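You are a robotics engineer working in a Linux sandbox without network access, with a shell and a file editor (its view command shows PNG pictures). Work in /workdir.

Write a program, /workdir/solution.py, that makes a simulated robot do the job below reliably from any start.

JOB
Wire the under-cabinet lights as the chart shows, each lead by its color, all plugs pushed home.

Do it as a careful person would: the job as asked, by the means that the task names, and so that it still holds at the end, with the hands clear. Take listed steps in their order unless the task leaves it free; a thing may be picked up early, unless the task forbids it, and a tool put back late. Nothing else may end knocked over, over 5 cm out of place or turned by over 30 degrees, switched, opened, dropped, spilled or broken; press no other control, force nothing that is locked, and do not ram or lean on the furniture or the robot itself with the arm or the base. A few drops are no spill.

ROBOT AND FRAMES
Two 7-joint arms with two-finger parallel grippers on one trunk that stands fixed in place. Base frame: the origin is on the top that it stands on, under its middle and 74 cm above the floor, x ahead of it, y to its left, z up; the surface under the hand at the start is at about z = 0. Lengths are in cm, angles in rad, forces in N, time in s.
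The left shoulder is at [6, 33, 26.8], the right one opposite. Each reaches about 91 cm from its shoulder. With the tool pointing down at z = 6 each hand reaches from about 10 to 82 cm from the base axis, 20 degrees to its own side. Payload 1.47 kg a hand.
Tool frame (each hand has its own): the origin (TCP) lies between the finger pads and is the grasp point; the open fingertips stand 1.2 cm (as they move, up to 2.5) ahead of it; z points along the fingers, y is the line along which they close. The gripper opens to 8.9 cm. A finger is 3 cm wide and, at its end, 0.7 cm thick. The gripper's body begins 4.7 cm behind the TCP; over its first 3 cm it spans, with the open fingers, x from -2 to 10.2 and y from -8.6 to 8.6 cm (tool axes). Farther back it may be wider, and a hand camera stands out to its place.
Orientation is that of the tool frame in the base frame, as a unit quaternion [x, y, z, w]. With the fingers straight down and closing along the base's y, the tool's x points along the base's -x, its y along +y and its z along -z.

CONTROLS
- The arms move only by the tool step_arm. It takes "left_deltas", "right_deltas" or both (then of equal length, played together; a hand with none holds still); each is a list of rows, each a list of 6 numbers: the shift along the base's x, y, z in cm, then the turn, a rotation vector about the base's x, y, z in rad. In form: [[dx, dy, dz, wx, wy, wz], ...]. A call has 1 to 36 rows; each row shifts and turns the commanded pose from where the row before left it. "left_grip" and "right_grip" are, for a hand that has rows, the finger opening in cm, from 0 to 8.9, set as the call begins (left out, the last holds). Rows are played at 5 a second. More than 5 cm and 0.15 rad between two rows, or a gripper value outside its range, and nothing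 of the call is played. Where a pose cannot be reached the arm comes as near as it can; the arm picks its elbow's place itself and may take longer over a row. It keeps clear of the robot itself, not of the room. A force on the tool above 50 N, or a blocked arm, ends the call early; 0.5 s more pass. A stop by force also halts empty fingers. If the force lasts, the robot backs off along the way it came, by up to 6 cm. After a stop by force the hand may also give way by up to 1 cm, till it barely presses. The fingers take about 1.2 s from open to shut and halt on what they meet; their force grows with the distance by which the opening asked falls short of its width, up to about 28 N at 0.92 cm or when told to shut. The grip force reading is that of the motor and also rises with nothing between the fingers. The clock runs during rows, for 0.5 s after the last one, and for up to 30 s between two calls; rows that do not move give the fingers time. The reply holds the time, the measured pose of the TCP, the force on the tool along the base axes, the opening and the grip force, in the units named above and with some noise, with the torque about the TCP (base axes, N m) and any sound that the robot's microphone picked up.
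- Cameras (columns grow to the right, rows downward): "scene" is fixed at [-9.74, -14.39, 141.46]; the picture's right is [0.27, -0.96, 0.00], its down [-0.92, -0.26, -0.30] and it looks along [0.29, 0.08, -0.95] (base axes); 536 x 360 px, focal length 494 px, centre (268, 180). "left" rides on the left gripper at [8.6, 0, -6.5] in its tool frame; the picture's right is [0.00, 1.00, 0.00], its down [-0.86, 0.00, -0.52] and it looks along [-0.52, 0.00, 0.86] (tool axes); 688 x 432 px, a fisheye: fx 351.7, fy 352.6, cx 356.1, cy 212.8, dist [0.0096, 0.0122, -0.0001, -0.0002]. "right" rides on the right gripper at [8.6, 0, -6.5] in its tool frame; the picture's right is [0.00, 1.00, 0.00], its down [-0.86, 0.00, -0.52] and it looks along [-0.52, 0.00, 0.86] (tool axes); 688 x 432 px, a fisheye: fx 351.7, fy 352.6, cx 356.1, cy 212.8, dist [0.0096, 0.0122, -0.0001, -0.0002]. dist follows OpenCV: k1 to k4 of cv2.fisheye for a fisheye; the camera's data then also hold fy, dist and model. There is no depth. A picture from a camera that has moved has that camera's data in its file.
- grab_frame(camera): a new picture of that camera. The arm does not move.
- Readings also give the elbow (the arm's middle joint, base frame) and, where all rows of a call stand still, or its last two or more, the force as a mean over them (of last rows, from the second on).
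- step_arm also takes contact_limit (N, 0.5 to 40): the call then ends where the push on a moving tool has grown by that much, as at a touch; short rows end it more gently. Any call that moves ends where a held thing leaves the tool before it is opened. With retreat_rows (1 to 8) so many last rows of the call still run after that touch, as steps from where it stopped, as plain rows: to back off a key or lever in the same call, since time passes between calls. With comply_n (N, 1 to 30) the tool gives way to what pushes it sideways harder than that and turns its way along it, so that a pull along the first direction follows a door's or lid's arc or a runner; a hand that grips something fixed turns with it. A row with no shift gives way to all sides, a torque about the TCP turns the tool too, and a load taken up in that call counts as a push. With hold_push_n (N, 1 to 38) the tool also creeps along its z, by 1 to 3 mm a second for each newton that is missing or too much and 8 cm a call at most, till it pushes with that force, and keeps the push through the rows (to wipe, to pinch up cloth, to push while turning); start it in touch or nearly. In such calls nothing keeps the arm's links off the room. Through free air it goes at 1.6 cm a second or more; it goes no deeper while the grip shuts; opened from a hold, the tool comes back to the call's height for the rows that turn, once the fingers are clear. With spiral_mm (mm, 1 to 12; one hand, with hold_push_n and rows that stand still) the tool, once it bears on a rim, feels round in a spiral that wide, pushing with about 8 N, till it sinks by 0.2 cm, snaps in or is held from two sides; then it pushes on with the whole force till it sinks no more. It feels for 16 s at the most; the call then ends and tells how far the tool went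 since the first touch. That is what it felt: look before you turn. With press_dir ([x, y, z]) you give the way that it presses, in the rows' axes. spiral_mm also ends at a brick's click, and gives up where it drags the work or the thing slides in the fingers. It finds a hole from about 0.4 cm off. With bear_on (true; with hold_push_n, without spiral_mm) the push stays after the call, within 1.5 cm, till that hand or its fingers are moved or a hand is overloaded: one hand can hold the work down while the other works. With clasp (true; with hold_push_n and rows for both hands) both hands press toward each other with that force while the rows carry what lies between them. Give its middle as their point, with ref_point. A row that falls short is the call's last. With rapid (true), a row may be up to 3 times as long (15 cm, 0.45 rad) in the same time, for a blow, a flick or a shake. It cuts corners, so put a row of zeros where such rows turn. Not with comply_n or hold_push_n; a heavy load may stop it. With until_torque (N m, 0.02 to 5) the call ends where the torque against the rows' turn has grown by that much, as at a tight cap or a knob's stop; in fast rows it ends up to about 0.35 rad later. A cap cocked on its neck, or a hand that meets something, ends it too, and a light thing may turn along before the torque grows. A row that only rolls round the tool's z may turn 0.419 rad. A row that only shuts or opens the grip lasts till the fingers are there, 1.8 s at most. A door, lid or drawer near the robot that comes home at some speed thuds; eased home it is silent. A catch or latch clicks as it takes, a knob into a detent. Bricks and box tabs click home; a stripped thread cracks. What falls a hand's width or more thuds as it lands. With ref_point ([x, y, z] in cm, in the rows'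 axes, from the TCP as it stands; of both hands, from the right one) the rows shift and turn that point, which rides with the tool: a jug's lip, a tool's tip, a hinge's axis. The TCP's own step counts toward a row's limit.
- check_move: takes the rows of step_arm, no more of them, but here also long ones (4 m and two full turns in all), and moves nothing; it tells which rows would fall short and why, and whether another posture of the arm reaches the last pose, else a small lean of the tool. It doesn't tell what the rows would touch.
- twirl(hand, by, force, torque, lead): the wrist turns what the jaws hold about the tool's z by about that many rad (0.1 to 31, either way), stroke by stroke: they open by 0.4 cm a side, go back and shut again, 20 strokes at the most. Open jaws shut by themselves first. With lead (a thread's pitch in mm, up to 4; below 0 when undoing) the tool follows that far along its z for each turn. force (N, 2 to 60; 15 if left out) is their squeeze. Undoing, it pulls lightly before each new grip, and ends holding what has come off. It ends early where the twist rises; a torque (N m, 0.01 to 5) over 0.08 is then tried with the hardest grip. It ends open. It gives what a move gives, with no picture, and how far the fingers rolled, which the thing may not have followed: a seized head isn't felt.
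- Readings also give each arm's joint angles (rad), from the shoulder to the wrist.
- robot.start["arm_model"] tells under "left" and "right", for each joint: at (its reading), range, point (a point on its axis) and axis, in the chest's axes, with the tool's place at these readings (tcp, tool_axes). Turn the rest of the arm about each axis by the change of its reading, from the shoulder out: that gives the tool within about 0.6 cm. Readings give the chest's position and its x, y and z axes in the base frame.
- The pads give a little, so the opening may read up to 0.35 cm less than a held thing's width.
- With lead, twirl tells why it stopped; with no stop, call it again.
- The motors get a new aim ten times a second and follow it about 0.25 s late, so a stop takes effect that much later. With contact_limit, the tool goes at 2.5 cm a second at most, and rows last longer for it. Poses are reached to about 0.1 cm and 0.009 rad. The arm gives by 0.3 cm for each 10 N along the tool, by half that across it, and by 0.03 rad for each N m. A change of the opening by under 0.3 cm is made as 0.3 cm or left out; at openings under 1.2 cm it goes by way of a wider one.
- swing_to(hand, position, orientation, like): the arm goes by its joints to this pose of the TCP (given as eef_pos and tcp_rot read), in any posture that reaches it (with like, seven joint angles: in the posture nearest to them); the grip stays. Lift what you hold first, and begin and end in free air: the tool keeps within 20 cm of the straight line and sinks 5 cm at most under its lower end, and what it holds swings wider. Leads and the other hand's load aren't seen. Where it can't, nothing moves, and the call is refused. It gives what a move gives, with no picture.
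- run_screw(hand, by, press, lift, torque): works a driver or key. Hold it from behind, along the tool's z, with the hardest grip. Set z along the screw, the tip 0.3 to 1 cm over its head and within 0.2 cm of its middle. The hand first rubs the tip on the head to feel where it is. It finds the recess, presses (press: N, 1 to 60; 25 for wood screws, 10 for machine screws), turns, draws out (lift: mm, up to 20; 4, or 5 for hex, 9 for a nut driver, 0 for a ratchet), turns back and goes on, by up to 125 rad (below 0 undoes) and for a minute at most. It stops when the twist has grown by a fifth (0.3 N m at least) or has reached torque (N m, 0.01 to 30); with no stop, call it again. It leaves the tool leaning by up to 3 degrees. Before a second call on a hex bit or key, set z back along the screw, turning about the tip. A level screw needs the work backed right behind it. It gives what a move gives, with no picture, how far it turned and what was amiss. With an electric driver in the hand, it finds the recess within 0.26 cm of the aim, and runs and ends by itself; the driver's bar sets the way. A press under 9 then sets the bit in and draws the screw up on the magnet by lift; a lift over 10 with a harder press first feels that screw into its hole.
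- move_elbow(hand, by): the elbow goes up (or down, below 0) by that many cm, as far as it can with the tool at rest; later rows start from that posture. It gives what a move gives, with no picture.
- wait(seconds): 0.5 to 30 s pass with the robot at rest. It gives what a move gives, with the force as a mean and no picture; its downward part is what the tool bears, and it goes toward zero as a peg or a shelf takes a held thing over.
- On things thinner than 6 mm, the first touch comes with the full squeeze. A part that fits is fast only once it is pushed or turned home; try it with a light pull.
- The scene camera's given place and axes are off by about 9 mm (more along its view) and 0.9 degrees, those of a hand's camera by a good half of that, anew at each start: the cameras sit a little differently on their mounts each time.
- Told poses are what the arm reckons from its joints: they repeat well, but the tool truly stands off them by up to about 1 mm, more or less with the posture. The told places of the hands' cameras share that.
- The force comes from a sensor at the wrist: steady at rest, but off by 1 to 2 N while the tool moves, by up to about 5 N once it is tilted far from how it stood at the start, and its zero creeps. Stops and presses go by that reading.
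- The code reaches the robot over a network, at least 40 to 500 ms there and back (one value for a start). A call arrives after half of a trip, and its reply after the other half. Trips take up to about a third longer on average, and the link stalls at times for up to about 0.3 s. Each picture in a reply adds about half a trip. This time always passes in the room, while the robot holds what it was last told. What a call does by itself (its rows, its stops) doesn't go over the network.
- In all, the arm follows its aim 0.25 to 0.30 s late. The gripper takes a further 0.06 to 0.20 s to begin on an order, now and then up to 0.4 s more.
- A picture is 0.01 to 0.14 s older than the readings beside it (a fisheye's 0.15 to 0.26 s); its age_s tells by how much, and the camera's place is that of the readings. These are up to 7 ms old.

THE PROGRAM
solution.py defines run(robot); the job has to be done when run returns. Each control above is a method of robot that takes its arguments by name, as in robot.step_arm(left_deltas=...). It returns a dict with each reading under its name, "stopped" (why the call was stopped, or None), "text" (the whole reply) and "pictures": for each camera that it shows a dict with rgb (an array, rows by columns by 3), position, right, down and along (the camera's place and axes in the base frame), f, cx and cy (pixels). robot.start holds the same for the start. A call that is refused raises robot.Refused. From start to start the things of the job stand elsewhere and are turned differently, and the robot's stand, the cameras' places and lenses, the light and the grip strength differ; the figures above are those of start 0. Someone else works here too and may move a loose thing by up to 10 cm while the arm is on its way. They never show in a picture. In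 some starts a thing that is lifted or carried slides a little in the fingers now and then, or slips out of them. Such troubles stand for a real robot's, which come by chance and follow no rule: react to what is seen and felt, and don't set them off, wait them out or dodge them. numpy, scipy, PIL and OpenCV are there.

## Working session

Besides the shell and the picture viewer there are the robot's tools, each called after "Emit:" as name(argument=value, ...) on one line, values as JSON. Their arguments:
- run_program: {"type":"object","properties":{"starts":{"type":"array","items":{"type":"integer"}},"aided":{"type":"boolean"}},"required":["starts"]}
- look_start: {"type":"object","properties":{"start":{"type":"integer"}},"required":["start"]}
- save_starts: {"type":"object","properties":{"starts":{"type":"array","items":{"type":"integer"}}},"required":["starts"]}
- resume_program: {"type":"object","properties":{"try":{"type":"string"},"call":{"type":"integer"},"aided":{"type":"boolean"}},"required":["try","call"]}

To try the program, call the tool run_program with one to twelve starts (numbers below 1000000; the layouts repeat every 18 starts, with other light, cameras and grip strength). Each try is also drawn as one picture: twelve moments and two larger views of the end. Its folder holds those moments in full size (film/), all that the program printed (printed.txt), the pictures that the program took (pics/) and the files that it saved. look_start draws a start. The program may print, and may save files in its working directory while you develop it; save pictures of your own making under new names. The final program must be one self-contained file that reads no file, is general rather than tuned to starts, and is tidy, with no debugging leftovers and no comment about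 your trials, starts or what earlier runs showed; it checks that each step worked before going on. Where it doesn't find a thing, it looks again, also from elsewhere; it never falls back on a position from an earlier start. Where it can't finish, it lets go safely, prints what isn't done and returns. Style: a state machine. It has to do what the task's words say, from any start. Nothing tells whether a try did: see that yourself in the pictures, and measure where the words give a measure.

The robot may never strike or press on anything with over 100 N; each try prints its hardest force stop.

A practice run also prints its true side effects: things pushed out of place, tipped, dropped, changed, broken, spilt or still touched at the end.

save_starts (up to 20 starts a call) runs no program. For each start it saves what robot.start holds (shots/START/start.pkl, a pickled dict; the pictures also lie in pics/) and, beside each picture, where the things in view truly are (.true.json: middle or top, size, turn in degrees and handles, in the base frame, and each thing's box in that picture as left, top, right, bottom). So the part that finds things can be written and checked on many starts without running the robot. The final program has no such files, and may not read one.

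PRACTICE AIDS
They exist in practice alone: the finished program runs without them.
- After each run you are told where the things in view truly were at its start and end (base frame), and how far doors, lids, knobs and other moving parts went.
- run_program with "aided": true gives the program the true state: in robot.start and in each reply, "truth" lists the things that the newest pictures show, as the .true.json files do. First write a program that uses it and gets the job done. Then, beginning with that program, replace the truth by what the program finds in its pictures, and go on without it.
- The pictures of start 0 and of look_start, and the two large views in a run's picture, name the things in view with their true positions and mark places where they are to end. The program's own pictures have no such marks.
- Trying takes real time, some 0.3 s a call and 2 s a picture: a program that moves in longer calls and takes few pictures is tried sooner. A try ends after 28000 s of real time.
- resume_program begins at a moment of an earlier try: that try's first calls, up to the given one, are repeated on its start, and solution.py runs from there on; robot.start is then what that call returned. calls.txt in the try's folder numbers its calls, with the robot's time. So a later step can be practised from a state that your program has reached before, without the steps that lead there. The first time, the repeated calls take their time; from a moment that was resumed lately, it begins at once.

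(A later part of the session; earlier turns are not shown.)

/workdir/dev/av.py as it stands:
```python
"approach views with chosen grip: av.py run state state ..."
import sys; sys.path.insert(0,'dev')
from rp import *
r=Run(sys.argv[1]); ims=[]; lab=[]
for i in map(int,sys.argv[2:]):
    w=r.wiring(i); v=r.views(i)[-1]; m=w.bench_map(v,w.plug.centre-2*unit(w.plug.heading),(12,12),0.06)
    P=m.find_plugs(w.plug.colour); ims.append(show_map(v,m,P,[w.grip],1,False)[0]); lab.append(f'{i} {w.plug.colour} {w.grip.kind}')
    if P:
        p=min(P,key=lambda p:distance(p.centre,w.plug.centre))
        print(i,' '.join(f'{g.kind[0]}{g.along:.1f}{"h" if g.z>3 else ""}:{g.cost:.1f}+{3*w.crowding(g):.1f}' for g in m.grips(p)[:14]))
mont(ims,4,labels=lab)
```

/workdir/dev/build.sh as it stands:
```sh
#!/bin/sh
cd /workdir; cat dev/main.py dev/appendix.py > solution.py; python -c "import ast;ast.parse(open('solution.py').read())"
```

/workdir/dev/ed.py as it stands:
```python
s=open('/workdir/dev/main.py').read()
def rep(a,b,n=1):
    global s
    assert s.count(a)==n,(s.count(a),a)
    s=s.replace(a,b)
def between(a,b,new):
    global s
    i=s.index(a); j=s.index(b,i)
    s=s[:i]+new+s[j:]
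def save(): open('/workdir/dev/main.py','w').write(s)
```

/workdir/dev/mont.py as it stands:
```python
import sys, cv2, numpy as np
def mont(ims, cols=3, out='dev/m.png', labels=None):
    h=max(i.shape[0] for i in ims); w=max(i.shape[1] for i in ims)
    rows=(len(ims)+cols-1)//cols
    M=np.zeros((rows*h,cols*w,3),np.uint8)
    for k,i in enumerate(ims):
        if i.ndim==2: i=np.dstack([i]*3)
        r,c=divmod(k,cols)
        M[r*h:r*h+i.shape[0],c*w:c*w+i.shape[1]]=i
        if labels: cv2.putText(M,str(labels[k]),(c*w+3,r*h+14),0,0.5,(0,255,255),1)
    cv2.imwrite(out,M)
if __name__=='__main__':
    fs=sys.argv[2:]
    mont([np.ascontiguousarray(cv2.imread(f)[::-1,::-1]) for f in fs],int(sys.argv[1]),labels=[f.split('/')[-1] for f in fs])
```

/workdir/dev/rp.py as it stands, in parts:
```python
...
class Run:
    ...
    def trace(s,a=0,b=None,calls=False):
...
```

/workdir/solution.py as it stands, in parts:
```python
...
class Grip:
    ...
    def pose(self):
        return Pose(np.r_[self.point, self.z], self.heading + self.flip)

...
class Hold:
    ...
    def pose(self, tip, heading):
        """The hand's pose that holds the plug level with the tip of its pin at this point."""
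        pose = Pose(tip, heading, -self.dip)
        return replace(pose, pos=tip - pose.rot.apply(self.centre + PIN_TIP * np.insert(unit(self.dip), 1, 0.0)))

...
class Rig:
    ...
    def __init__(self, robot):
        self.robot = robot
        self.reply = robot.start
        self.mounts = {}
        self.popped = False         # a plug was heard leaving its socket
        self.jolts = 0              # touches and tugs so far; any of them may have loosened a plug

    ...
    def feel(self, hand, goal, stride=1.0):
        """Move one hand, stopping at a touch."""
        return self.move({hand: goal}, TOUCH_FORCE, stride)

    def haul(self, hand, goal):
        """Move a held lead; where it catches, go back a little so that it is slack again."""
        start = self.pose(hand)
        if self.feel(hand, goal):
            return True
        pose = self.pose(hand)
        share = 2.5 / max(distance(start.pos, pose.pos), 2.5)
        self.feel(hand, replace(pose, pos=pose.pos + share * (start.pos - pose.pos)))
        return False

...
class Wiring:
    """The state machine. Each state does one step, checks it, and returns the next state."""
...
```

View /workdir/dev/m.png

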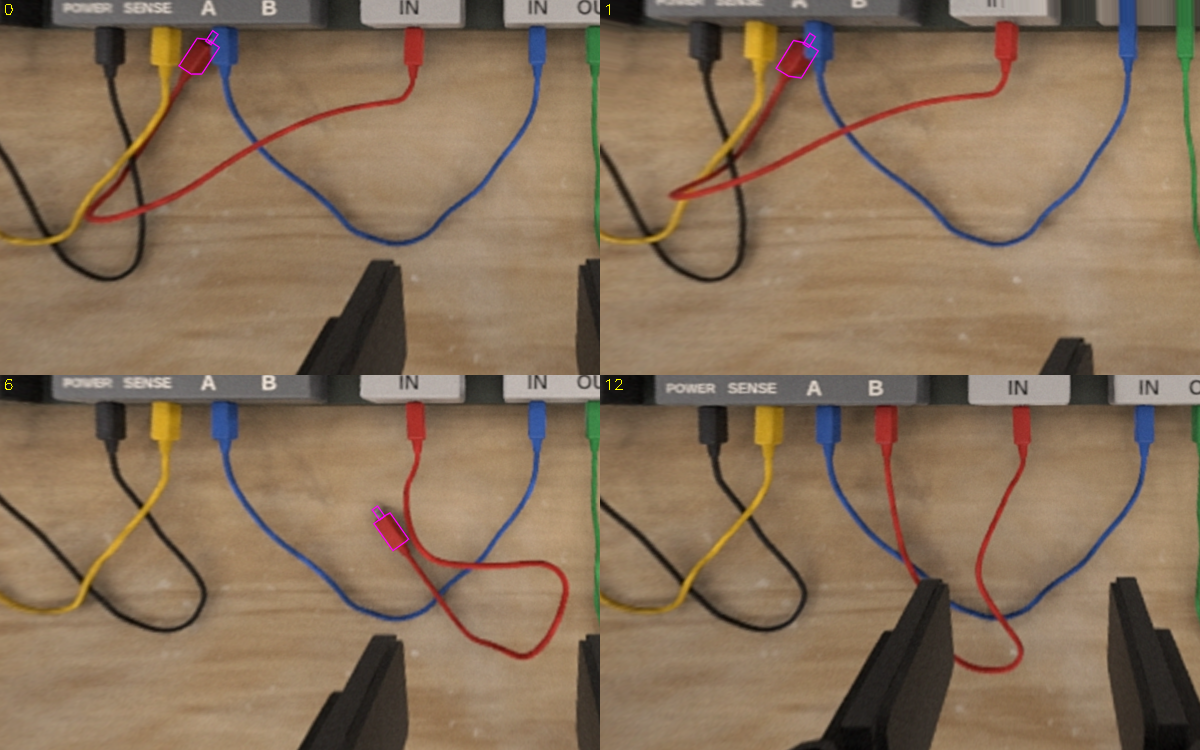

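```bash
cd /workdir && cat dev/faults.py && python - <<'E'
import sys; sys.path.insert(0,'dev')
from ed import *
rep("        self.jolts = 0              # touches and tugs so far; any of them may have loosened a plug","        self.jolts = 0              # touches, tugs and leads moved so far; any of them may have loosened a plug")
rep("        start = self.pose(hand)\n        if self.feel(hand, goal):","        start = self.pose(hand)\n        self.jolts += 1\n        if self.feel(hand, goal):")
save()
E
cat > dev/faults2.py <<'E'


# ======== forced cord pulls (dev only) ========
_rng = np.random.default_rng()
_left = [5]
_survey0, _choose0 = Wiring.survey, Wiring.choose
def _forced(self):
    nxt = _survey0(self)
    if nxt == self.approach and _left[0] > 0 and _rng.random() < 0.38:
        _left[0] -= 1
        if _rng.random() < 0.4:
            self.loose = [p for p in self.loose if p[1] is not self.socket]
        self.only_cords = True
        return self.map_cords
    return nxt
_forced.__name__ = 'survey'
def _choose(self, pairs):
    if self.__dict__.pop('only_cords', False):
        pairs = [p for p in pairs if isinstance(p[0].map, CordMap)]
        pairs = [pairs[i] for i in _rng.permutation(len(pairs))[:2]]
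    return _choose0(self, pairs)
Wiring.survey, Wiring.choose = _forced, _choose
E
sh dev/build.sh; cat dev/faults2.py >> solution.py
```

```text
# ======== fault injection (development only) ========
MAX_ROUNDS = 45
_rng = np.random.default_rng()
_haul, _close_on, _run = Rig.haul, Wiring.close_on, run
_FAULTS = []
def _faulty_haul(self, hand, goal):
    if goal.pos[2] > 7 and 1.0 < self.gap(hand) < 1.8 and _rng.random() < 0.14:
        a = self.pose(hand); share = _rng.uniform(0.2, 1.0)
        if self.feel(hand, Pose(a.pos + share * (goal.pos - a.pos), a.heading + share * wrap(goal.heading - a.heading))):
            self.set_grip(hand, 3.0); self.set_grip(hand, 0.0); _FAULTS.append(f'drop@{self.robot.n}')
    return _haul(self, hand, goal)
def _faulty_close_on(self, pose):
    u = _rng.random()
    if self.grip.kind == 'firm' and pose.pos[2] < 4:
        if u < 0.12:
            pose = replace(pose.advanced(_rng.uniform(-1.0, 0.7)), pitch=_rng.uniform(-0.3, 0.3)); pose.pos[2] += 1.5 * abs(pose.pitch) + 0.05
            _FAULTS.append(f'slide@{self.rig.robot.n}')
        elif u < 0.18:
            pose = replace(pose, pos=pose.pos + np.r_[_rng.uniform(-4, 0), _rng.uniform(-6, 6), 0]); _FAULTS.append(f'miss@{self.rig.robot.n}')
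    return _close_on(self, pose)
Rig.haul, Wiring.close_on = _faulty_haul, _faulty_close_on
def run(robot):
    _run(robot); print(' '.join(_FAULTS))
```

Emit:
run_program(starts=[232,233,234,235,236,237,246,239,240,241], aided=true)

```text
start 232: the program ran to its end; ended at 1114 s after 485 calls; force stops 0; side effects: none; picture: runs/023_start232/film.png
truly, at the start (base frame, cm): yellow lead middle [12.0, 14.3, 0.3]; yellow plug middle [22.8, 19.1, 0.6], turned -81.0 degrees; yellow plug middle [23.8, 13.2, 0.7], turned -81.0 degrees; black lead middle [26.2, 13.3, 0.3]; black plug middle [37.2, 17.4, 0.6], turned -84.0 degrees; black plug middle [37.8, 11.5, 0.6], turned -84.0 degrees; red lead middle [23.7, -0.7, 0.3]; red plug middle [35.4, -2.5, 0.6], turned -113.0 degrees; red plug middle [33.0, -8.0, 0.6], turned -113.0 degrees; blue lead middle [23.1, -18.0, 0.3]; blue plug middle [34.3, -21.8, 0.6], turned -123.0 degrees; blue plug middle [31.0, -26.8, 0.6], turned -123.0 degrees; green lead middle [17.3, -42.7, 0.3]; green plug middle [26.6, -35.5, 0.6], turned -67.0 degrees; green plug middle [28.9, -41.0, 0.6], turned -67.0 degrees; wiring chart middle [71.8, -6.7, 13.3], turned -90.0 degrees
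truly, at the end (base frame, cm): yellow lead middle [31.5, 12.3, 2.0]; yellow plug middle [41.1, 24.5, 3.2], turned -90.0 degrees; yellow plug middle [41.1, 0.1, 3.2], turned -89.0 degrees; black lead middle [30.0, 9.1, 1.5]; black plug middle [41.1, 14.5, 3.2], turned -90.0 degrees; black plug middle [41.1, 4.3, 3.2], turned -90.0 degrees; red lead middle [29.9, -12.8, 1.5]; red plug middle [41.1, -8.3, 3.2], turned -90.0 degrees; red plug middle [41.1, -18.0, 3.2], turned -90.0 degrees; blue lead middle [31.3, -15.5, 1.7]; blue plug middle [41.1, -4.1, 3.2], turned -90.0 degrees; blue plug middle [41.1, -26.9, 3.2], turned -90.0 degrees; green lead middle [29.9, -36.3, 1.7]; green plug middle [41.1, -31.1, 3.3], turned -90.0 degrees; green plug middle [41.1, -40.5, 3.2], turned -90.0 degrees; bumper holder middle [17.0, 77.2, 0.8], turned 0.0 degrees
All 10 plugs are home.
..... SagcP SagcP SagcP SMgLD SagcP SMgLD SagcP SMgLD SagcP SagcP SagcP SagcP SagLD SMgLD SagLD SagcP S IRRRRRRRRR I.

start 233: the program ran to its end; ended at 1100 s after 480 calls; force stops 0; side effects: none; picture: runs/023_start233/film.png
truly, at the start (base frame, cm): yellow lead middle [26.1, 33.5, 0.3]; yellow plug middle [37.6, 36.3, 0.6], turned -91.0 degrees; yellow plug middle [37.5, 30.3, 0.6], turned -91.0 degrees; black lead middle [25.6, 13.0, 0.3]; black plug middle [36.8, 16.6, 0.6], turned -87.0 degrees; black plug middle [37.1, 10.6, 0.6], turned -87.0 degrees; red lead middle [25.3, 0.5, 0.5]; red plug middle [35.3, 6.7, 0.6], turned -73.0 degrees; red plug middle [37.0, 1.3, 0.7], turned -73.0 degrees; blue lead middle [25.9, -1.9, 0.4]; blue plug middle [37.1, -5.0, 0.6], turned -117.0 degrees; blue plug middle [34.4, -10.3, 0.6], turned -122.0 degrees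; green lead middle [26.9, -35.9, 0.3]; green plug middle [37.6, -31.1, 0.6], turned -81.0 degrees; green plug middle [38.6, -37.0, 0.6], turned -81.0 degrees; wiring chart middle [70.9, 2.0, 13.3], turned -90.0 degrees
truly, at the end (base frame, cm): yellow lead middle [31.5, 22.3, 1.9]; yellow plug middle [41.1, 34.5, 3.2], turned -90.0 degrees; yellow plug middle [41.1, 10.1, 3.2], turned -90.0 degrees; black lead middle [30.0, 19.5, 1.5]; black plug middle [41.1, 24.5, 3.2], turned -90.0 degrees; black plug middle [41.1, 14.3, 3.2], turned -90.0 degrees; red lead middle [29.9, -3.2, 1.5]; red plug middle [41.1, 1.7, 3.2], turned -89.0 degrees; red plug middle [41.1, -8.0, 3.2], turned -90.0 degrees; blue lead middle [32.5, -5.5, 2.4]; blue plug middle [41.1, 5.9, 3.2], turned 83.0 degrees; blue plug middle [41.1, -16.9, 3.2], turned -90.0 degrees; green lead middle [29.9, -25.9, 1.6]; green plug middle [41.1, -21.1, 3.2], turned -90.0 degrees; green plug middle [41.1, -30.5, 3.2], turned -90.0 degrees; bumper holder middle [17.0, 87.2, 0.8], turned 0.0 degrees
All 10 plugs are home.
..... SagcP SagcP SMgLD SagcP SMgLD SM SM SagcP SagcP SMgLD SagcP SagcP SagcP SagcP S SMgLD SagcP S IRRRRRRRRR I.

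start 234: the program ran to its end; ended at 1191 s after 554 calls; force stops 1, the hardest at 60 N; side effects: none; picture: runs/023_start234/film.png
truly, at the start (base frame, cm): yellow lead middle [18.8, 20.0, 0.3]; yellow plug middle [30.6, 20.7, 0.6], turned -101.0 degrees; yellow plug middle [29.4, 14.8, 0.6], turned -101.0 degrees; black lead middle [14.0, -2.3, 0.3]; black plug middle [25.7, -0.5, 0.6], turned -96.0 degrees; black plug middle [25.1, -6.4, 0.6], turned -96.0 degrees; red lead middle [23.0, -10.3, 0.3]; red plug middle [34.7, -9.1, 0.6], turned -99.0 degrees; red plug middle [33.8, -15.0, 0.6], turned -99.0 degrees; blue lead middle [19.9, -21.6, 0.3]; blue plug middle [31.7, -20.3, 0.6], turned -98.0 degrees; blue plug middle [30.8, -26.2, 0.6], turned -98.0 degrees; green lead middle [26.6, -37.7, 0.3]; green plug middle [37.6, -33.5, 0.6], turned -84.0 degrees; green plug middle [38.3, -39.5, 0.6], turned -84.0 degrees; downlight box middle [72.0, -55.0, 3.8], turned -98.0 degrees
truly, at the end (base frame, cm): yellow lead middle [31.6, 12.2, 1.6]; yellow plug middle [41.1, 24.5, 3.2], turned -90.0 degrees; yellow plug middle [41.1, 0.1, 3.3], turned -90.0 degrees; black lead middle [29.9, 9.5, 1.6]; black plug middle [41.1, 14.5, 3.2], turned -90.0 degrees; black plug middle [41.1, 4.3, 3.2], turned -89.0 degrees; red lead middle [30.1, -13.4, 1.2]; red plug middle [41.1, -8.3, 3.2], turned -90.0 degrees; red plug middle [41.1, -18.0, 3.2], turned -90.0 degrees; blue lead middle [31.4, -15.7, 1.7]; blue plug middle [41.1, -4.1, 3.3], turned -90.0 degrees; blue plug middle [41.1, -26.9, 3.1], turned -91.0 degrees; green lead middle [29.9, -35.8, 1.7]; green plug middle [41.1, -31.1, 3.2], turned -91.0 degrees; green plug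 middle [41.1, -40.5, 3.2], turned -90.0 degrees; bumper holder middle [17.0, 77.2, 0.8], turned 0.0 degrees
All 10 plugs are home.
..... SMgLD SagcP SagcP SMgLD SagcP SM SMg SagcP SagcP SM SagcP SagcP SagcP Sag Sag SMgLD SagcP S Sag Sag SMgLD SagcP S IRRRRRRRRR I.

start 235: the program ran to its end; ended at 1237 s after 496 calls; force stops 0; side effects: none; picture: runs/023_start235/film.png
truly, at the start (base frame, cm): yellow lead middle [26.1, 24.9, 0.3]; yellow plug middle [36.2, 30.9, 0.6], turned -74.0 degrees; yellow plug middle [37.9, 25.2, 0.6], turned -74.0 degrees; black lead middle [18.4, 15.4, 0.3]; black plug middle [30.1, 17.0, 0.6], turned -97.0 degrees; black plug middle [29.3, 11.1, 0.6], turned -97.0 degrees; red lead middle [23.6, -2.7, 0.4]; red plug middle [32.0, 5.3, 0.6], turned -64.0 degrees; red plug middle [35.3, 0.2, 0.7], turned -62.0 degrees; blue lead middle [25.6, -3.9, 0.4]; blue plug middle [37.3, -5.0, 0.6], turned -109.0 degrees; blue plug middle [35.3, -10.6, 0.6], turned -110.0 degrees; green lead middle [20.7, -14.9, 0.3]; green plug middle [31.6, -18.9, 0.6], turned -119.0 degrees; green plug middle [28.5, -23.9, 0.6], turned -127.0 degrees; wiring chart middle [71.6, 3.7, 13.3], turned -90.0 degrees
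truly, at the end (base frame, cm): yellow lead middle [31.6, 22.3, 1.7]; yellow plug middle [41.1, 34.5, 3.2], turned -90.0 degrees; yellow plug middle [41.1, 10.1, 3.2], turned -90.0 degrees; black lead middle [30.0, 19.0, 1.5]; black plug middle [41.1, 24.5, 3.2], turned -90.0 degrees; black plug middle [41.1, 14.3, 3.2], turned -90.0 degrees; red lead middle [34.2, -5.1, 3.0]; red plug middle [41.1, 1.7, 3.2], turned -112.0 degrees; red plug middle [41.1, -8.0, 3.2], turned 92.0 degrees; blue lead middle [31.5, -6.3, 1.8]; blue plug middle [41.1, 5.9, 3.2], turned -90.0 degrees; blue plug middle [41.1, -16.9, 3.2], turned -90.0 degrees; green lead middle [32.8, -28.5, 2.0]; green plug middle [41.1, -21.1, 3.1], turned -90.0 degrees; green plug middle [41.1, -30.5, 3.2], turned -168.0 degrees; bumper holder middle [17.0, 87.2, 0.8], turned 0.0 degrees
All 10 plugs are home.
..... SMgLD SagcP SagcP SagcP SagcP SMgLD SMgLD SagcP SagcP SMgLD SMgLD SagcP SagcP SagcP SagLD SagcP S IRRRRRRRRR I.

start 236: the program ran to its end; ended at 1073 s after 447 calls; force stops 0; side effects: none; picture: runs/023_start236/film.png
truly, at the start (base frame, cm): yellow lead middle [18.3, 20.0, 0.4]; yellow plug middle [30.0, 20.4, 0.6], turned -102.0 degrees; yellow plug middle [28.8, 14.6, 0.6], turned -102.0 degrees; black lead middle [26.1, 16.0, 0.3]; black plug middle [37.8, 16.6, 0.6], turned -102.0 degrees; black plug middle [36.6, 10.8, 0.6], turned -102.0 degrees; red lead middle [20.8, -5.4, 0.3]; red plug middle [31.0, 0.5, 0.6], turned -74.0 degrees; red plug middle [32.6, -5.3, 0.6], turned -74.0 degrees; blue lead middle [26.0, -23.5, 0.3]; blue plug middle [36.7, -18.5, 0.6], turned -80.0 degrees; blue plug middle [37.7, -24.4, 0.6], turned -80.0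 degrees; green lead middle [23.8, -41.9, 0.3]; green plug middle [35.2, -38.9, 0.6], turned -90.0 degrees; green plug middle [35.1, -44.9, 0.6], turned -90.0 degrees; wiring chart middle [71.6, -10.4, 13.3], turned -89.0 degrees
truly, at the end (base frame, cm): yellow lead middle [31.5, 12.3, 2.0]; yellow plug middle [41.1, 24.5, 3.2], turned -90.0 degrees; yellow plug middle [41.1, 0.1, 3.2], turned -90.0 degrees; black lead middle [30.0, 9.3, 1.5]; black plug middle [41.1, 14.5, 3.2], turned -90.0 degrees; black plug middle [41.1, 4.3, 3.2], turned -90.0 degrees; red lead middle [29.9, -13.3, 1.7]; red plug middle [41.1, -8.3, 3.3], turned -90.0 degrees; red plug middle [41.1, -18.0, 3.2], turned -90.0 degrees; blue lead middle [31.2, -15.5, 1.5]; blue plug middle [41.1, -4.1, 3.1], turned -90.0 degrees; blue plug middle [41.1, -26.9, 3.2], turned -90.0 degrees; green lead middle [29.9, -35.7, 1.6]; green plug middle [41.1, -31.1, 3.2], turned -90.0 degrees; green plug middle [41.1, -40.5, 3.2], turned -90.0 degrees; bumper holder middle [17.0, 77.2, 0.8], turned 0.0 degrees
All 10 plugs are home.
..... SM SagcP SagcP SagcP SM SMgLD SagcP SagcP SMgLD SagcP SMgLD SagcP SagcP SagcP SagcP S IRRRRRRRRR I.

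start 237: the program ran to its end; ended at 937 s after 400 calls; force stops 0; side effects: none; picture: runs/023_start237/film.png
truly, at the start (base frame, cm): yellow lead middle [24.3, 28.2, 0.3]; yellow plug middle [34.1, 34.9, 0.6], turned -70.0 degrees; yellow plug middle [36.1, 29.2, 0.6], turned -70.0 degrees; black lead middle [15.6, 9.7, 0.3]; black plug middle [26.5, 15.6, 0.6], turned -70.0 degrees; black plug middle [26.6, 10.0, 0.6], turned -70.0 degrees; red lead middle [20.5, 2.6, 0.4]; red plug middle [32.5, 2.9, 0.6], turned -97.0 degrees; red plug middle [30.7, -2.7, 0.6], turned -105.0 degrees; blue lead middle [24.5, -8.0, 0.3]; blue plug middle [36.2, -8.5, 0.6], turned -108.0 degrees; blue plug middle [34.4, -14.3, 0.6], turned -108.0 degrees; green lead middle [25.9, -25.4, 0.3]; green plug middle [36.9, -21.4, 0.6], turned -85.0 degrees; green plug middle [37.5, -27.4, 0.6], turned -85.0 degrees; wiring chart middle [70.9, 2.0, 13.3], turned -90.0 degrees
truly, at the end (base frame, cm): yellow lead middle [31.6, 22.3, 1.5]; yellow plug middle [41.1, 34.5, 3.2], turned -89.0 degrees; yellow plug middle [41.1, 10.1, 3.2], turned -90.0 degrees; black lead middle [33.1, 13.7, 1.9]; black plug middle [41.1, 24.4, 3.2], turned -88.0 degrees; black plug middle [41.1, 14.3, 3.2], turned -90.0 degrees; red lead middle [30.7, -0.2, 1.5]; red plug middle [41.1, 1.7, 3.2], turned -90.0 degrees; red plug middle [41.1, -8.0, 3.2], turned -90.0 degrees; blue lead middle [31.2, -5.4, 1.8]; blue plug middle [41.1, 5.9, 3.2], turned -90.0 degrees; blue plug middle [41.1, -16.9, 3.2], turned -91.0 degrees; green lead middle [29.9, -25.6, 1.7]; green plug middle [41.1, -21.1, 3.2], turned -90.0 degrees; green plug middle [41.1, -30.5, 3.2], turned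 -90.0 degrees; bumper holder middle [17.0, 87.2, 0.8], turned 0.0 degrees
All 10 plugs are home.
..... SagcP SagcP SagcP SMgLD SagcP SagcP SagcP SagcP SagcP SagcP SMgLD SagcP S IRRRRRRRRR I.

start 246: the program ran to its end; ended at 1239 s after 476 calls; force stops 0; side effects: none; picture: runs/023_start246/film.png
truly, at the start (base frame, cm): yellow lead middle [23.8, 35.8, 0.3]; yellow plug middle [35.0, 32.4, 0.6], turned -122.0 degrees; yellow plug middle [31.9, 27.3, 0.6], turned -122.0 degrees; black lead middle [20.2, 7.3, 0.6]; black plug middle [28.4, 15.9, 0.6], turned -57.0 degrees; black plug middle [31.4, 10.6, 0.7], turned -59.0 degrees; red lead middle [26.3, 5.9, 0.4]; red plug middle [37.8, 3.6, 0.6], turned -115.0 degrees; red plug middle [35.3, -1.8, 0.6], turned -116.0 degrees; blue lead middle [18.7, -6.7, 0.3]; blue plug middle [30.5, -6.0, 0.6], turned -101.0 degrees; blue plug middle [29.3, -11.9, 0.6], turned -101.0 degrees; green lead middle [25.7, -25.0, 0.3]; green plug middle [37.2, -22.7, 0.6], turned -94.0 degrees; green plug middle [36.9, -28.7, 0.6], turned -94.0 degrees; wiring chart middle [70.9, 2.0, 13.3], turned -90.0 degrees
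truly, at the end (base frame, cm): yellow lead middle [31.5, 22.3, 1.5]; yellow plug middle [41.1, 34.5, 3.2], turned -90.0 degrees; yellow plug middle [41.1, 10.1, 3.2], turned -90.0 degrees; black lead middle [31.5, 17.5, 2.8]; black plug middle [41.1, 14.3, 3.2], turned -90.0 degrees; black plug middle [41.1, 24.5, 3.3], turned -90.0 degrees; red lead middle [34.1, 3.2, 1.9]; red plug middle [41.1, 1.7, 3.2], turned -90.0 degrees; red plug middle [41.1, -8.0, 3.2], turned -90.0 degrees; blue lead middle [31.2, -5.4, 1.7]; blue plug middle [41.1, 5.9, 3.2], turned -90.0 degrees; blue plug middle [41.1, -16.9, 3.2], turned -90.0 degrees; green lead middle [29.9, -25.6, 1.6]; green plug middle [41.1, -21.1, 3.2], turned -90.0 degrees; green plug middle [41.1, -30.5, 3.2], turned -91.0 degrees; bumper holder middle [17.0, 87.2, 0.8], turned 0.0 degrees
All 10 plugs are home.
..... SagcP SagcP SMgLD SMgLD SagcP SMgLD SagcP SagcP SagcP SagcP SMgLD SMgLD SagcP SagcP SagcP S IRRRRRRRRR I.

start 239: the program ran to its end; ended at 1443 s after 631 calls; force stops 0; side effects: none; picture: runs/023_start239/film.png
truly, at the start (base frame, cm): yellow lead middle [23.4, 47.4, 0.3]; yellow plug middle [35.2, 47.4, 0.6], turned -105.0 degrees; yellow plug middle [33.6, 41.6, 0.6], turned -105.0 degrees; black lead middle [15.1, 19.5, 0.3]; black plug middle [26.3, 22.9, 0.6], turned -88.0 degrees; black plug middle [26.5, 16.9, 0.6], turned -88.0 degrees; red lead middle [23.8, 3.4, 0.4]; red plug middle [31.3, 12.3, 0.6], turned -55.0 degrees; red plug middle [35.0, 7.5, 0.6], turned -54.0 degrees; blue lead middle [22.9, 1.0, 0.5]; blue plug middle [35.1, 3.3, 0.7], turned -91.0 degrees; blue plug middle [33.4, -2.8, 0.6], turned -91.0 degrees; green lead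 middle [16.1, -12.1, 0.3]; green plug middle [27.8, -10.4, 0.6], turned -97.0 degrees; green plug middle [27.1, -16.4, 0.6], turned -97.0 degrees; wiring chart middle [70.9, 12.0, 13.3], turned -90.0 degrees
truly, at the end (base frame, cm): yellow lead middle [31.6, 32.3, 1.6]; yellow plug middle [41.1, 44.5, 3.2], turned -89.0 degrees; yellow plug middle [41.1, 20.1, 3.2], turned -90.0 degrees; black lead middle [30.0, 29.6, 1.6]; black plug middle [41.1, 34.5, 3.2], turned -90.0 degrees; black plug middle [41.1, 24.3, 3.2], turned -90.0 degrees; red lead middle [31.5, 4.1, 1.4]; red plug middle [41.1, 11.7, 3.2], turned -90.0 degrees; red plug middle [41.1, 2.0, 3.2], turned -90.0 degrees; blue lead middle [31.7, 3.8, 1.9]; blue plug middle [41.1, -6.9, 3.2], turned 28.0 degrees; blue plug middle [41.1, 15.8, 3.2], turned 92.0 degrees; green lead middle [29.9, -15.7, 1.7]; green plug middle [41.1, -11.1, 3.2], turned -90.0 degrees; green plug middle [41.1, -20.5, 3.2], turned -90.0 degrees
All 10 plugs are home.
..... SagcP SMg SagcP SMgLD SagcP SagcP SagcP SagcP SagcP SMgLD SMgLD SagcP SagcP S SMgLD S SMgLD S SMgLD S IR I SMgLD SagLD SagLD SagcP SagcP S IRRRRRRRRR I.

start 240: the program ran to its end; ended at 982 s after 423 calls; force stops 0; side effects: none; picture: runs/023_start240/film.png
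truly, at the start (base frame, cm): yellow lead middle [15.9, 21.8, 0.3]; yellow plug middle [27.5, 24.1, 0.6], turned -93.0 degrees; yellow plug middle [27.2, 18.1, 0.6], turned -93.0 degrees; black lead middle [26.0, 14.3, 0.3]; black plug middle [37.5, 17.2, 0.6], turned -92.0 degrees; black plug middle [37.3, 11.2, 0.6], turned -92.0 degrees; red lead middle [21.5, -4.3, 0.3]; red plug middle [31.8, 0.9, 0.6], turned -79.0 degrees; red plug middle [33.5, -4.8, 0.6], turned -79.0 degrees; blue lead middle [17.5, -10.7, 0.4]; blue plug middle [28.7, -14.6, 0.6], turned -123.0 degrees; blue plug middle [25.2, -19.3, 0.6], turned -124.0 degrees; green lead middle [23.7, -41.4, 0.3]; green plug middle [34.3, -36.3, 0.6], turned -79.0 degrees; green plug middle [35.4, -42.2, 0.6], turned -79.0 degrees; wiring chart middle [70.9, -8.0, 13.3], turned -90.0 degrees
truly, at the end (base frame, cm): yellow lead middle [31.5, 12.3, 2.0]; yellow plug middle [41.1, 24.5, 3.2], turned -90.0 degrees; yellow plug middle [41.1, 0.1, 3.2], turned -90.0 degrees; black lead middle [30.0, 9.0, 1.5]; black plug middle [41.1, 14.5, 3.2], turned -91.0 degrees; black plug middle [41.1, 4.3, 3.2], turned -90.0 degrees; red lead middle [29.9, -13.3, 1.4]; red plug middle [41.1, -8.3, 3.2], turned -91.0 degrees; red plug middle [41.1, -18.0, 3.2], turned -90.0 degrees; blue lead middle [31.5, -14.8, 2.0]; blue plug middle [41.1, -4.1, 3.3], turned -90.0 degrees; blue plug middle [41.1, -26.9, 3.2], turned -90.0 degrees; green lead middle [29.9, -36.0, 1.6]; green plug middle [41.1, -31.1, 3.2], turned -90.0 degrees; green plug middle [41.1, -40.5, 3.2], turned -90.0 degrees; bumper holder middle [17.0, 77.2, 0.8], turned 0.0 degrees
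All 10 plugs are home.
..... SagcP SagcP SagcP SagcP SagcP SagcP SMgLD SMgLD SagcP SMgLD SagcP SagcP SagcP S IRRRRRRRRR I.

start 241: the program ran to its end; ended at 1019 s after 463 calls; force stops 0; side effects: none; picture: runs/023_start241/film.png
truly, at the start (base frame, cm): yellow lead middle [23.9, 33.9, 0.3]; yellow plug middle [34.8, 38.3, 0.6], turned -82.0 degrees; yellow plug middle [35.6, 32.4, 0.6], turned -82.0 degrees; black lead middle [19.0, 20.2, 0.3]; black plug middle [30.6, 18.1, 0.6], turned -115.0 degrees; black plug middle [28.0, 12.7, 0.6], turned -115.0 degrees; red lead middle [22.2, -3.0, 0.3]; red plug middle [33.3, 1.2, 0.6], turned -84.0 degrees; red plug middle [33.9, -4.8, 0.6], turned -84.0 degrees; blue lead middle [19.5, -18.0, 0.4]; blue plug middle [26.4, -7.8, 0.7], turned -49.0 degrees; blue plug middle [31.5, -15.6, 0.7], turned -61.0 degrees; green lead middle [24.1, -18.5, 0.4]; green plug middle [35.1, -22.7, 0.6], turned -126.0 degrees; green plug middle [31.6, -27.6, 0.6], turned -125.0 degrees; wiring chart middle [71.3, 0.6, 13.3], turned -89.0 degrees
truly, at the end (base frame, cm): yellow lead middle [31.5, 22.2, 1.9]; yellow plug middle [41.1, 34.5, 3.2], turned -89.0 degrees; yellow plug middle [41.1, 10.1, 3.2], turned -90.0 degrees; black lead middle [30.0, 19.5, 1.4]; black plug middle [41.1, 24.5, 3.2], turned -90.0 degrees; black plug middle [41.1, 14.3, 3.2], turned -90.0 degrees; red lead middle [29.9, -3.0, 1.4]; red plug middle [41.1, 1.7, 3.2], turned -90.0 degrees; red plug middle [41.1, -8.0, 3.2], turned -90.0 degrees; blue lead middle [31.7, -7.3, 1.9]; blue plug middle [41.1, 5.9, 3.3], turned -89.0 degrees; blue plug middle [41.1, -16.9, 3.2], turned -90.0 degrees; green lead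 middle [31.2, -22.2, 1.5]; green plug middle [41.1, -21.1, 3.2], turned -89.0 degrees; green plug middle [41.1, -30.5, 3.2], turned -89.0 degrees; bumper holder middle [17.0, 87.2, 0.8], turned 0.0 degrees
All 10 plugs are home.
..... SMgLD SagcP SMgLD SMgLD SM SMgLD SagcP SagcP SagcP SagcP SagcP SagcP SagcP SagcP SagcP S IRRRRRRRRR I.
```

```bash
cd /workdir && python - <<'E'
import sys; sys.path.insert(0,'dev')
from rp import *
import glob
for d in sorted(glob.glob('runs/023*')):
    r=Run(d)
    for i,e in enumerate(r.states):
        for n in range(e[2]+1,e[3]+1):
            if n in r.calls and r.calls[n][2]!='grab_frame':
                c=r.calls[n][4]; h=e[5]['hand'] or 'left'
                if (c['stopped'] and not (e[1] in('push_home','press') and r.calls[n][3].get('comply_n'))) or c.get('heard') not in (None,'','snap'):
                    print(d[-3:],i,e[1],n,e[5]['grip'] and e[5]['grip']['kind'],c[h+'_eef_pos'],c[h+'_finger_gap'],c[h+'_contact_force'],c.get('heard'),(c['stopped'] or '')[:130])
E
```

```text
234 64 grasp 318 firm [23.9, -9.65, 3.79] 1.85 [0.2, -0.3, 1.4] None stopped in row 10 (left hand): the force on the tool changed by as much as was asked; the commanded pose now lies on the row's lin
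234 67 grasp 330 body [32.18, -18.55, 3.03] 1.85 [0.0, -0.9, 1.0] None stopped in row 12 (right hand): the force on the tool changed by as much as was asked; the commanded pose now lies on the row's li
234 81 grasp 392 body [32.35, -18.83, 3.23] 0.0 [-0.5, -0.2, 1.0] None stopped in row 3 (right hand): the force on the tool passed its limit at 60 N (the readings are from after the stop); the commande
234 89 put_down 431 cord [33.67, -29.18, 2.98] 0.15 [-0.4, -0.4, 2.6] None stopped in row 12 (right hand): the force on the tool changed by as much as was asked; the commanded pose now lies on the row's li
235 59 put_down 296 cord [32.99, -21.71, 3.26] 0.23 [-0.6, -0.2, 2.7] None stopped in row 11 (right hand): the force on the tool changed by as much as was asked; the commanded pose now lies on the row's li
239 72 pull_clear 349 cord [32.85, -5.84, 3.5] 0.4 [0.7, 0.5, 0.2] None stopped in row 3 (left hand): the force on the tool changed by as much as was asked; the commanded pose now lies on the row's line
239 73 put_down 352 cord [32.89, -5.69, 6.52] 0.4 [3.4, 0.2, -1.0] None stopped in row 2 (left hand): the force on the tool changed by as much as was asked; the commanded pose now lies on the row's line
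239 78 pull_clear 379 cord [32.02, -5.69, 3.43] 0.36 [2.9, 0.1, 0.5] None stopped in row 2 (left hand): the force on the tool changed by as much as was asked; the commanded pose now lies on the row's line
239 79 put_down 382 cord [32.63, -4.17, 6.53] 0.36 [3.6, -0.8, -1.5] None stopped in row 6 (left hand): the force on the tool changed by as much as was asked; the commanded pose now lies on the row's line
239 84 pull_clear 410 cord [31.87, -5.37, 3.21] 0.36 [1.9, 0.1, 0.7] None stopped in row 2 (left hand): the force on the tool changed by as much as was asked; the commanded pose now lies on the row's line
239 85 put_down 413 cord [32.22, -4.4, 6.58] 0.36 [-0.4, 0.4, 0.0] pop stopped in row 4 (left hand): the force on the tool changed by as much as was asked; the commanded pose now lies on the row's line
239 99 put_down 472 body [23.99, 15.7, 3.03] 1.24 [-0.9, -0.1, 2.8] None stopped in row 12 (left hand): the force on the tool changed by as much as was asked; the commanded pose now lies on the row's lin
241 9 put_down 74 cord [27.3, -26.98, 3.01] 0.32 [-0.7, 0.0, 3.0] None stopped in row 12 (right hand): the force on the tool changed by as much as was asked; the commanded pose now lies on the row's li
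```

```bash
cd /workdir && python - <<'E'
import sys; sys.path.insert(0,'dev')
from rp import *
r=Run('023_start234')
r.trace(60,79); r.trace(79,85,True); r.trace(85,95)
print(r.calls[392][3]); print(r.calls[392][4]['text'][:900])
E
python dev/av.py 023_start234 63 66 80 83
```

```text
60 carry [300-303] push_home 
61 push_home [303-310] survey 
62 survey [310-313] approach left black [24.4  -9.71] h5.76 sc0.92 ->y4.1 firm -0.7 z3.05 c0.88
63 approach [313-315] grasp left black [24.4  -9.71] h5.76 sc0.92 ->y4.1 firm -0.7 z3.05 c0.87
64 grasp [315-322] survey 
65 survey [322-325] approach right blue [ 33.9  -17.64] h0.40 sc1.07 ->y-4.3 body -1.8 z3.05 c1.58
66 approach [325-327] grasp right blue [ 33.9  -17.64] h0.40 sc1.07 ->y-4.3 body -2.0 z2.70 c7.54
67 grasp [327-334] survey 
68 survey [334-337] map_cords 
69 map_cords [337-347] grasp 
70 grasp [347-352] pull_clear 
71 pull_clear [352-353] put_down 
72 put_down [353-360] survey 
73 survey [360-363] approach left black [24.5  -1.73] h4.71 sc1.00 ->y4.1 firm -0.7 z3.05 c0.64
74 approach [363-365] grasp left black [24.5  -1.73] h4.71 sc1.00 ->y4.1 firm -0.7 z3.05 c0.65
75 grasp [365-369] carry 
76 carry [369-372] push_home 
77 push_home [372-380] survey 
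78 survey [380-383] survey 
79 survey [383-386] approach right blue [ 34.3  -18.19] h0.38 sc1.12 ->y-4.3 firm -0.7 z3.05 c0.79
      384 808.4 [27.34, -32.84, 25.8] gap 4.47 F [-0.2, -0.7, 0.3]  
80 approach [386-388] grasp right blue [ 34.3  -18.19] h0.38 sc1.12 ->y-4.3 body -1.8 z3.05 c6.57
      387 812.8 [30.96, -19.57, 10.25] gap 4.47 F [-0.3, -0.4, 0.0]  
81 grasp [388-396] survey 
      389 815.2 [30.95, -19.58, 10.24] gap 1.75 F [-0.3, -0.5, -0.1]  
      390 817.8 [32.54, -18.97, 6.86] gap 1.75 F [-0.3, -0.1, 0.1]  
      391 820.8 [32.57, -18.94, 3.13] gap 1.8 F [-0.1, -1.2, 1.8]  
      392 822.4 [32.35, -18.83, 3.23] gap 0.0 F [-0.5, -0.2, 1.0] stopped in row 3 (right hand): the force on the tool passed  
      393 824.5 [32.34, -18.84, 3.32] gap 1.8 F [-0.2, -0.8, 0.5]  
      394 826.5 [32.38, -18.87, 5.8] gap 1.8 F [-0.4, -0.3, -0.1]  
      395 828.7 [32.38, -18.86, 5.79] gap 4.47 F [-0.6, -0.3, -0.1]  
      396 831.9 [32.35, -18.87, 10.98] gap 4.47 F [-0.9, -0.3, 0.1]  
82 survey [396-399] approach right blue [ 36.4  -18.71] h0.29 sc1.12 ->y-4.3 body -1.8 z3.05 c1.64
      397 836.5 [35.47, -19.81, 20.15] gap 4.47 F [-0.3, -0.4, 0.1]  
83 approach [399-401] grasp right blue [ 36.4  -18.71] h0.29 sc1.12 ->y-4.3 body -1.8 z3.05 c3.04
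      400 841.9 [32.75, -19.8, 11.36] gap 4.47 F [0.0, -0.3, 0.3]  
84 grasp [401-409] survey 
      402 844.3 [32.75, -19.8, 11.36] gap 1.8 F [-0.1, -0.3, 0.3]  
      403 847.4 [34.72, -19.19, 6.85] gap 1.8 F [-0.3, -0.4, -0.3]  
      404 850.4 [34.69, -19.13, 3.09] gap 1.8 F [0.0, -0.4, 1.5]  
      405 852.6 [34.67, -19.12, 3.11] gap 0.33 F [-1.7, -0.5, 1.0]  
      406 854.7 [34.69, -19.12, 3.03] gap 1.8 F [-0.5, -0.5, -0.1]  
      407 856.7 [34.68, -19.15, 5.53] gap 1.8 F [-0.2, -0.1, -0.2]  
      408 858.7 [34.68, -19.15, 5.53] gap 4.53 F [-0.2, 0.0, -0.2]  
      409 861.9 [34.67, -19.16, 10.99] gap 4.53 F [-0.7, -0.5, -0.1]  
85 survey [409-412] map_cords 
86 map_cords [412-422] grasp 
87 grasp [422-427] pull_clear 
88 pull_clear [427-428] put_down 
89 put_down [428-435] survey 
90 survey [435-438] approach right blue [ 33.6 -22.6] h1.60 sc1.28 ->y-4.3 firm -0.7 z3.05 c0.78
91 approach [438-440] grasp right blue [ 33.6 -22.6] h1.60 sc1.28 ->y-4.3 firm -0.7 z3.05 c0.79
92 grasp [440-444] carry 
93 carry [444-447] push_home 
94 push_home [447-454] survey 
{'right_deltas': [[0.0, 0.0, 0.0, 0.0, 0.0, 0.0], [0.0, 0.0, 0.0, 0.0, 0.0, 0.0], [0.0, 0.0, 0.0, 0.0, 0.0, 0.0], [0.0, 0.0, 0.0, 0.0, 0.0, 0.0], [0.0, 0.0, 0.0, 0.0, 0.0, 0.0]], 'right_grip': 0.0}
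time_s: 822.4
left_eef_pos: [29.91, 55.96, 25.95]
left_tcp_rot: [1.0, 0.003, 0.001, 0.003]
left_contact_force: [0.2, -0.4, 0.4]
left_mean force: [0.11, -0.22, 0.22]
left_moment: [0.04, 0.02, -0.01]
left_finger_gap: 4.53
left_grip_force: 0.1
left_joint angles: [0.672, -1.154, -0.935, 2.33, -0.827, 1.684, 0.052]
left_elbow: [-11.3, 52.2, 41.52]
right_eef_pos: [32.35, -18.83, 3.23]
right_tcp_rot: [0.984, 0.177, 0.003, -0.003]
right_contact_force: [-0.5, -0.2, 1.0]
right_mean force: [-0.62, -1.75, 3.78]
right_moment: [0.05, -0.04, 0.0]
right_finger_gap: 0.0
right_grip_force: 22.6
right_joint angles: [1.855, -1.424, -1.536, 2.73, -1.484, 1.443, 1.086]
right_elbow: [19.07, -59.31, 31.2]
right joints allow a turn about the tool's z of: [1.92, -4.014]
chest position: [0.01, 0.01, 26.8]
chest axes: [[1.0, 0.0, 0.0], [0.0, 1.0, 0.0], [0.0, 0.0, 1.0]]
stops so far: 1, the hardest at 60 N
stopped inTraceback (most recent call last):
  File "/workdir/dev/av.py", line 10, in <module>
    print(i,' '.join(f'{g.kind[0]}{g.along:.1f}{"h" if g.z>3 else ""}:{g.cost:.1f}+{3*w.crowding(g):.1f}' for g in m.grips(p)[:14]))
                                                                                                                   ~~~~~~~~~~^^^^^
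TypeError: 'generator' object is not subscriptable
```

View /workdir/dev/m.png

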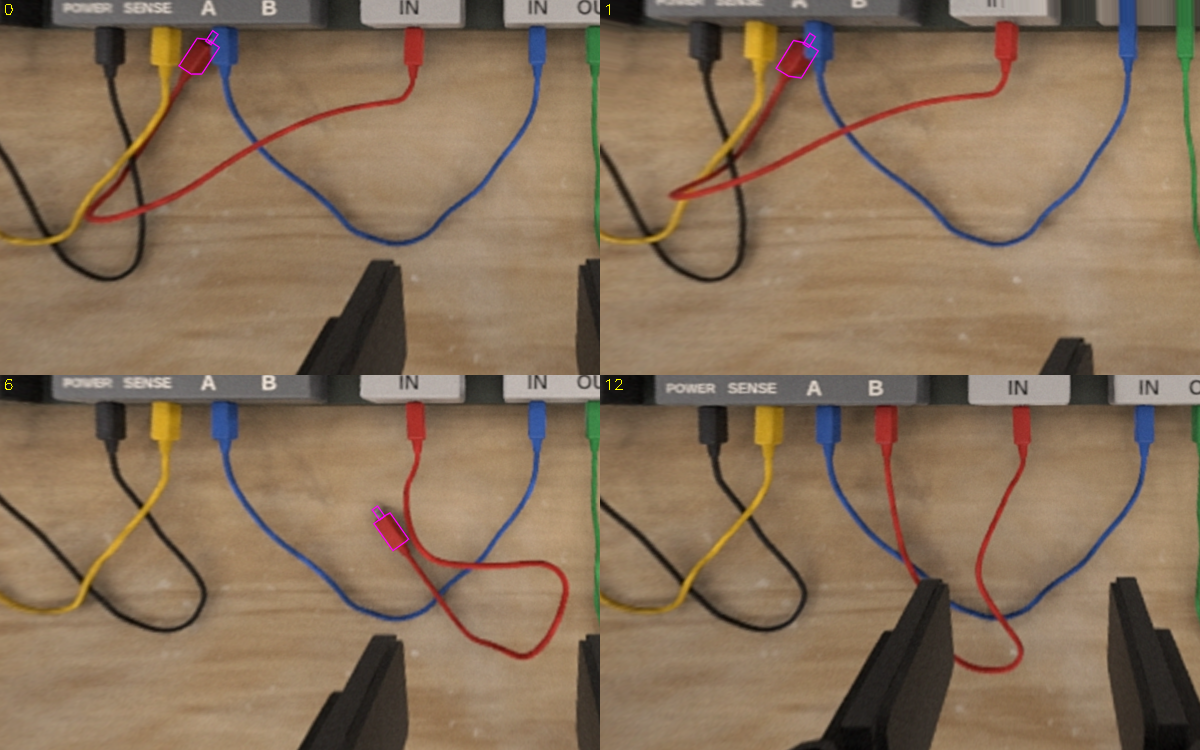

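```bash
cd /workdir && sed -i 's/m.grips(p)\[:14\]/m.grips(p)/; s/(12,12),0.06)/(8,8),0.035)/' dev/av.py && python dev/av.py 023_start234 63 66 80 83 && python - <<'E'
import sys; sys.path.insert(0,'dev')
from rp import *
r=Run('023_start234')
for n in (388,398,401):
    print(n,[(t['centre'],t['yaw'],t['tilt']) for t in r.calls[n][4].get('truth') or [] if t['name']=='blue plug'])
print(r.calls[392][4]['text'][900:1500])
r=Run('023_start239'); r.trace(62,100)
E
```

```text
63 f-0.6:11.3+0.0 f-0.6:9.9+0.0 f-1.0:11.4+0.0 f-1.4:11.5+0.0 f-0.3:5.9+0.0 f-0.7h:0.8+0.0 b-2.0:12.3+0.0 b0.4:2.3+0.0 b1.2:1.2+0.0 b2.0:1.3+0.0 b-1.8h:1.7+0.0 b1.8h:1.5+0.0
66 f-0.6:11.6+0.0 f-0.6:11.3+0.0 f-1.0:10.0+0.0 f-1.4:8.8+0.0 f-0.3:12.2+0.0 f-0.7h:11.1+0.0 b-2.0:7.4+0.0 b0.4:13.5+0.1 b1.2:12.6+3.4 b2.0:10.0+7.6 b-1.8h:7.8+0.0 b1.8h:9.2+6.6
80 f-0.6:10.1+0.0 f-0.6:10.1+0.0 f-1.0:9.5+0.0 f-1.4:8.5+0.0 f-0.3:10.7+0.0 f-0.7h:9.1+0.0 b-2.0:7.4+0.0 b0.4:11.7+0.4 b1.2:11.8+4.2 b2.0:11.7+8.3 b-1.8h:6.4+0.0 b1.8h:10.6+7.3
83 f-0.6:9.7+4.9 f-0.6:9.6+4.9 f-1.0:8.8+2.9 f-1.4:8.0+0.9 f-0.3:10.3+6.4 f-0.7h:5.6+4.4 b-2.0:7.0+0.0 b0.4:11.6+9.8 b1.2:13.4+13.8 b2.0:20.2+14.9 b-1.8h:3.0+0.0 b1.8h:19.0+14.9
388 [([34.3, -18.3, 0.6], -69.0, 90), ([41.1, -26.9, 3.3], -90.0, 88)]
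398 [([36.5, -18.7, 0.6], -74.0, 90), ([41.1, -26.9, 3.3], -90.0, 88)]
401 [([36.5, -18.7, 0.6], -74.0, 90), ([41.1, -26.9, 3.3], -90.0, 88)]
 row 3 (right hand): the force on the tool passed its limit at 60 N (the readings are from after the stop); the commanded pose is now the measured one
62 push_home [300-307] survey 
63 survey [307-310] approach right red [16.8   7.98] h1.63 sc1.17 ->y11.6 firm -0.7 z3.05 c0.73
64 approach [310-312] grasp right red [16.8   7.98] h1.63 sc1.17 ->y11.6 firm -0.7 z3.05 c0.73
65 grasp [312-317] carry 
66 carry [317-320] push_home 
67 push_home [320-328] survey 
68 survey [328-331] survey 
69 survey [331-334] map_cords 
70 map_cords [334-344] grasp 
71 grasp [344-348] pull_clear 
72 pull_clear [348-350] put_down 
73 put_down [350-358] survey 
74 survey [358-361] survey 
75 survey [361-364] map_cords 
76 map_cords [364-374] grasp 
77 grasp [374-378] pull_clear 
78 pull_clear [378-380] put_down 
79 put_down [380-388] survey 
80 survey [388-391] survey 
81 survey [391-394] map_cords 
82 map_cords [394-404] grasp 
83 grasp [404-409] pull_clear 
84 pull_clear [409-411] put_down 
85 put_down [411-419] survey 
86 survey [419-419] inspect 
87 inspect [419-422] next_doubtful 
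88 press [422-431] next_doubtful 
89 inspect [431-434] survey 
90 survey [434-437] approach right blue [37.   -9.15] h5.62 sc1.15 ->y-7.0 body -1.8 z3.05 c1.80
91 map_cords [437-447] grasp 
92 grasp [447-451] pull_clear 
93 pull_clear [451-452] put_down 
94 put_down [452-459] survey 
95 survey [459-462] approach left blue [28.3  -3.19] h5.76 sc1.07 ->y15.9 firm -1.4 z2.70 c1.20
96 approach [462-464] grasp left blue [28.3  -3.19] h5.76 sc1.07 ->y15.9 body -2.0 z2.70 c1.30
97 grasp [464-468] pull_clear 
98 pull_clear [468-469] put_down 
99 put_down [469-476] survey 
```

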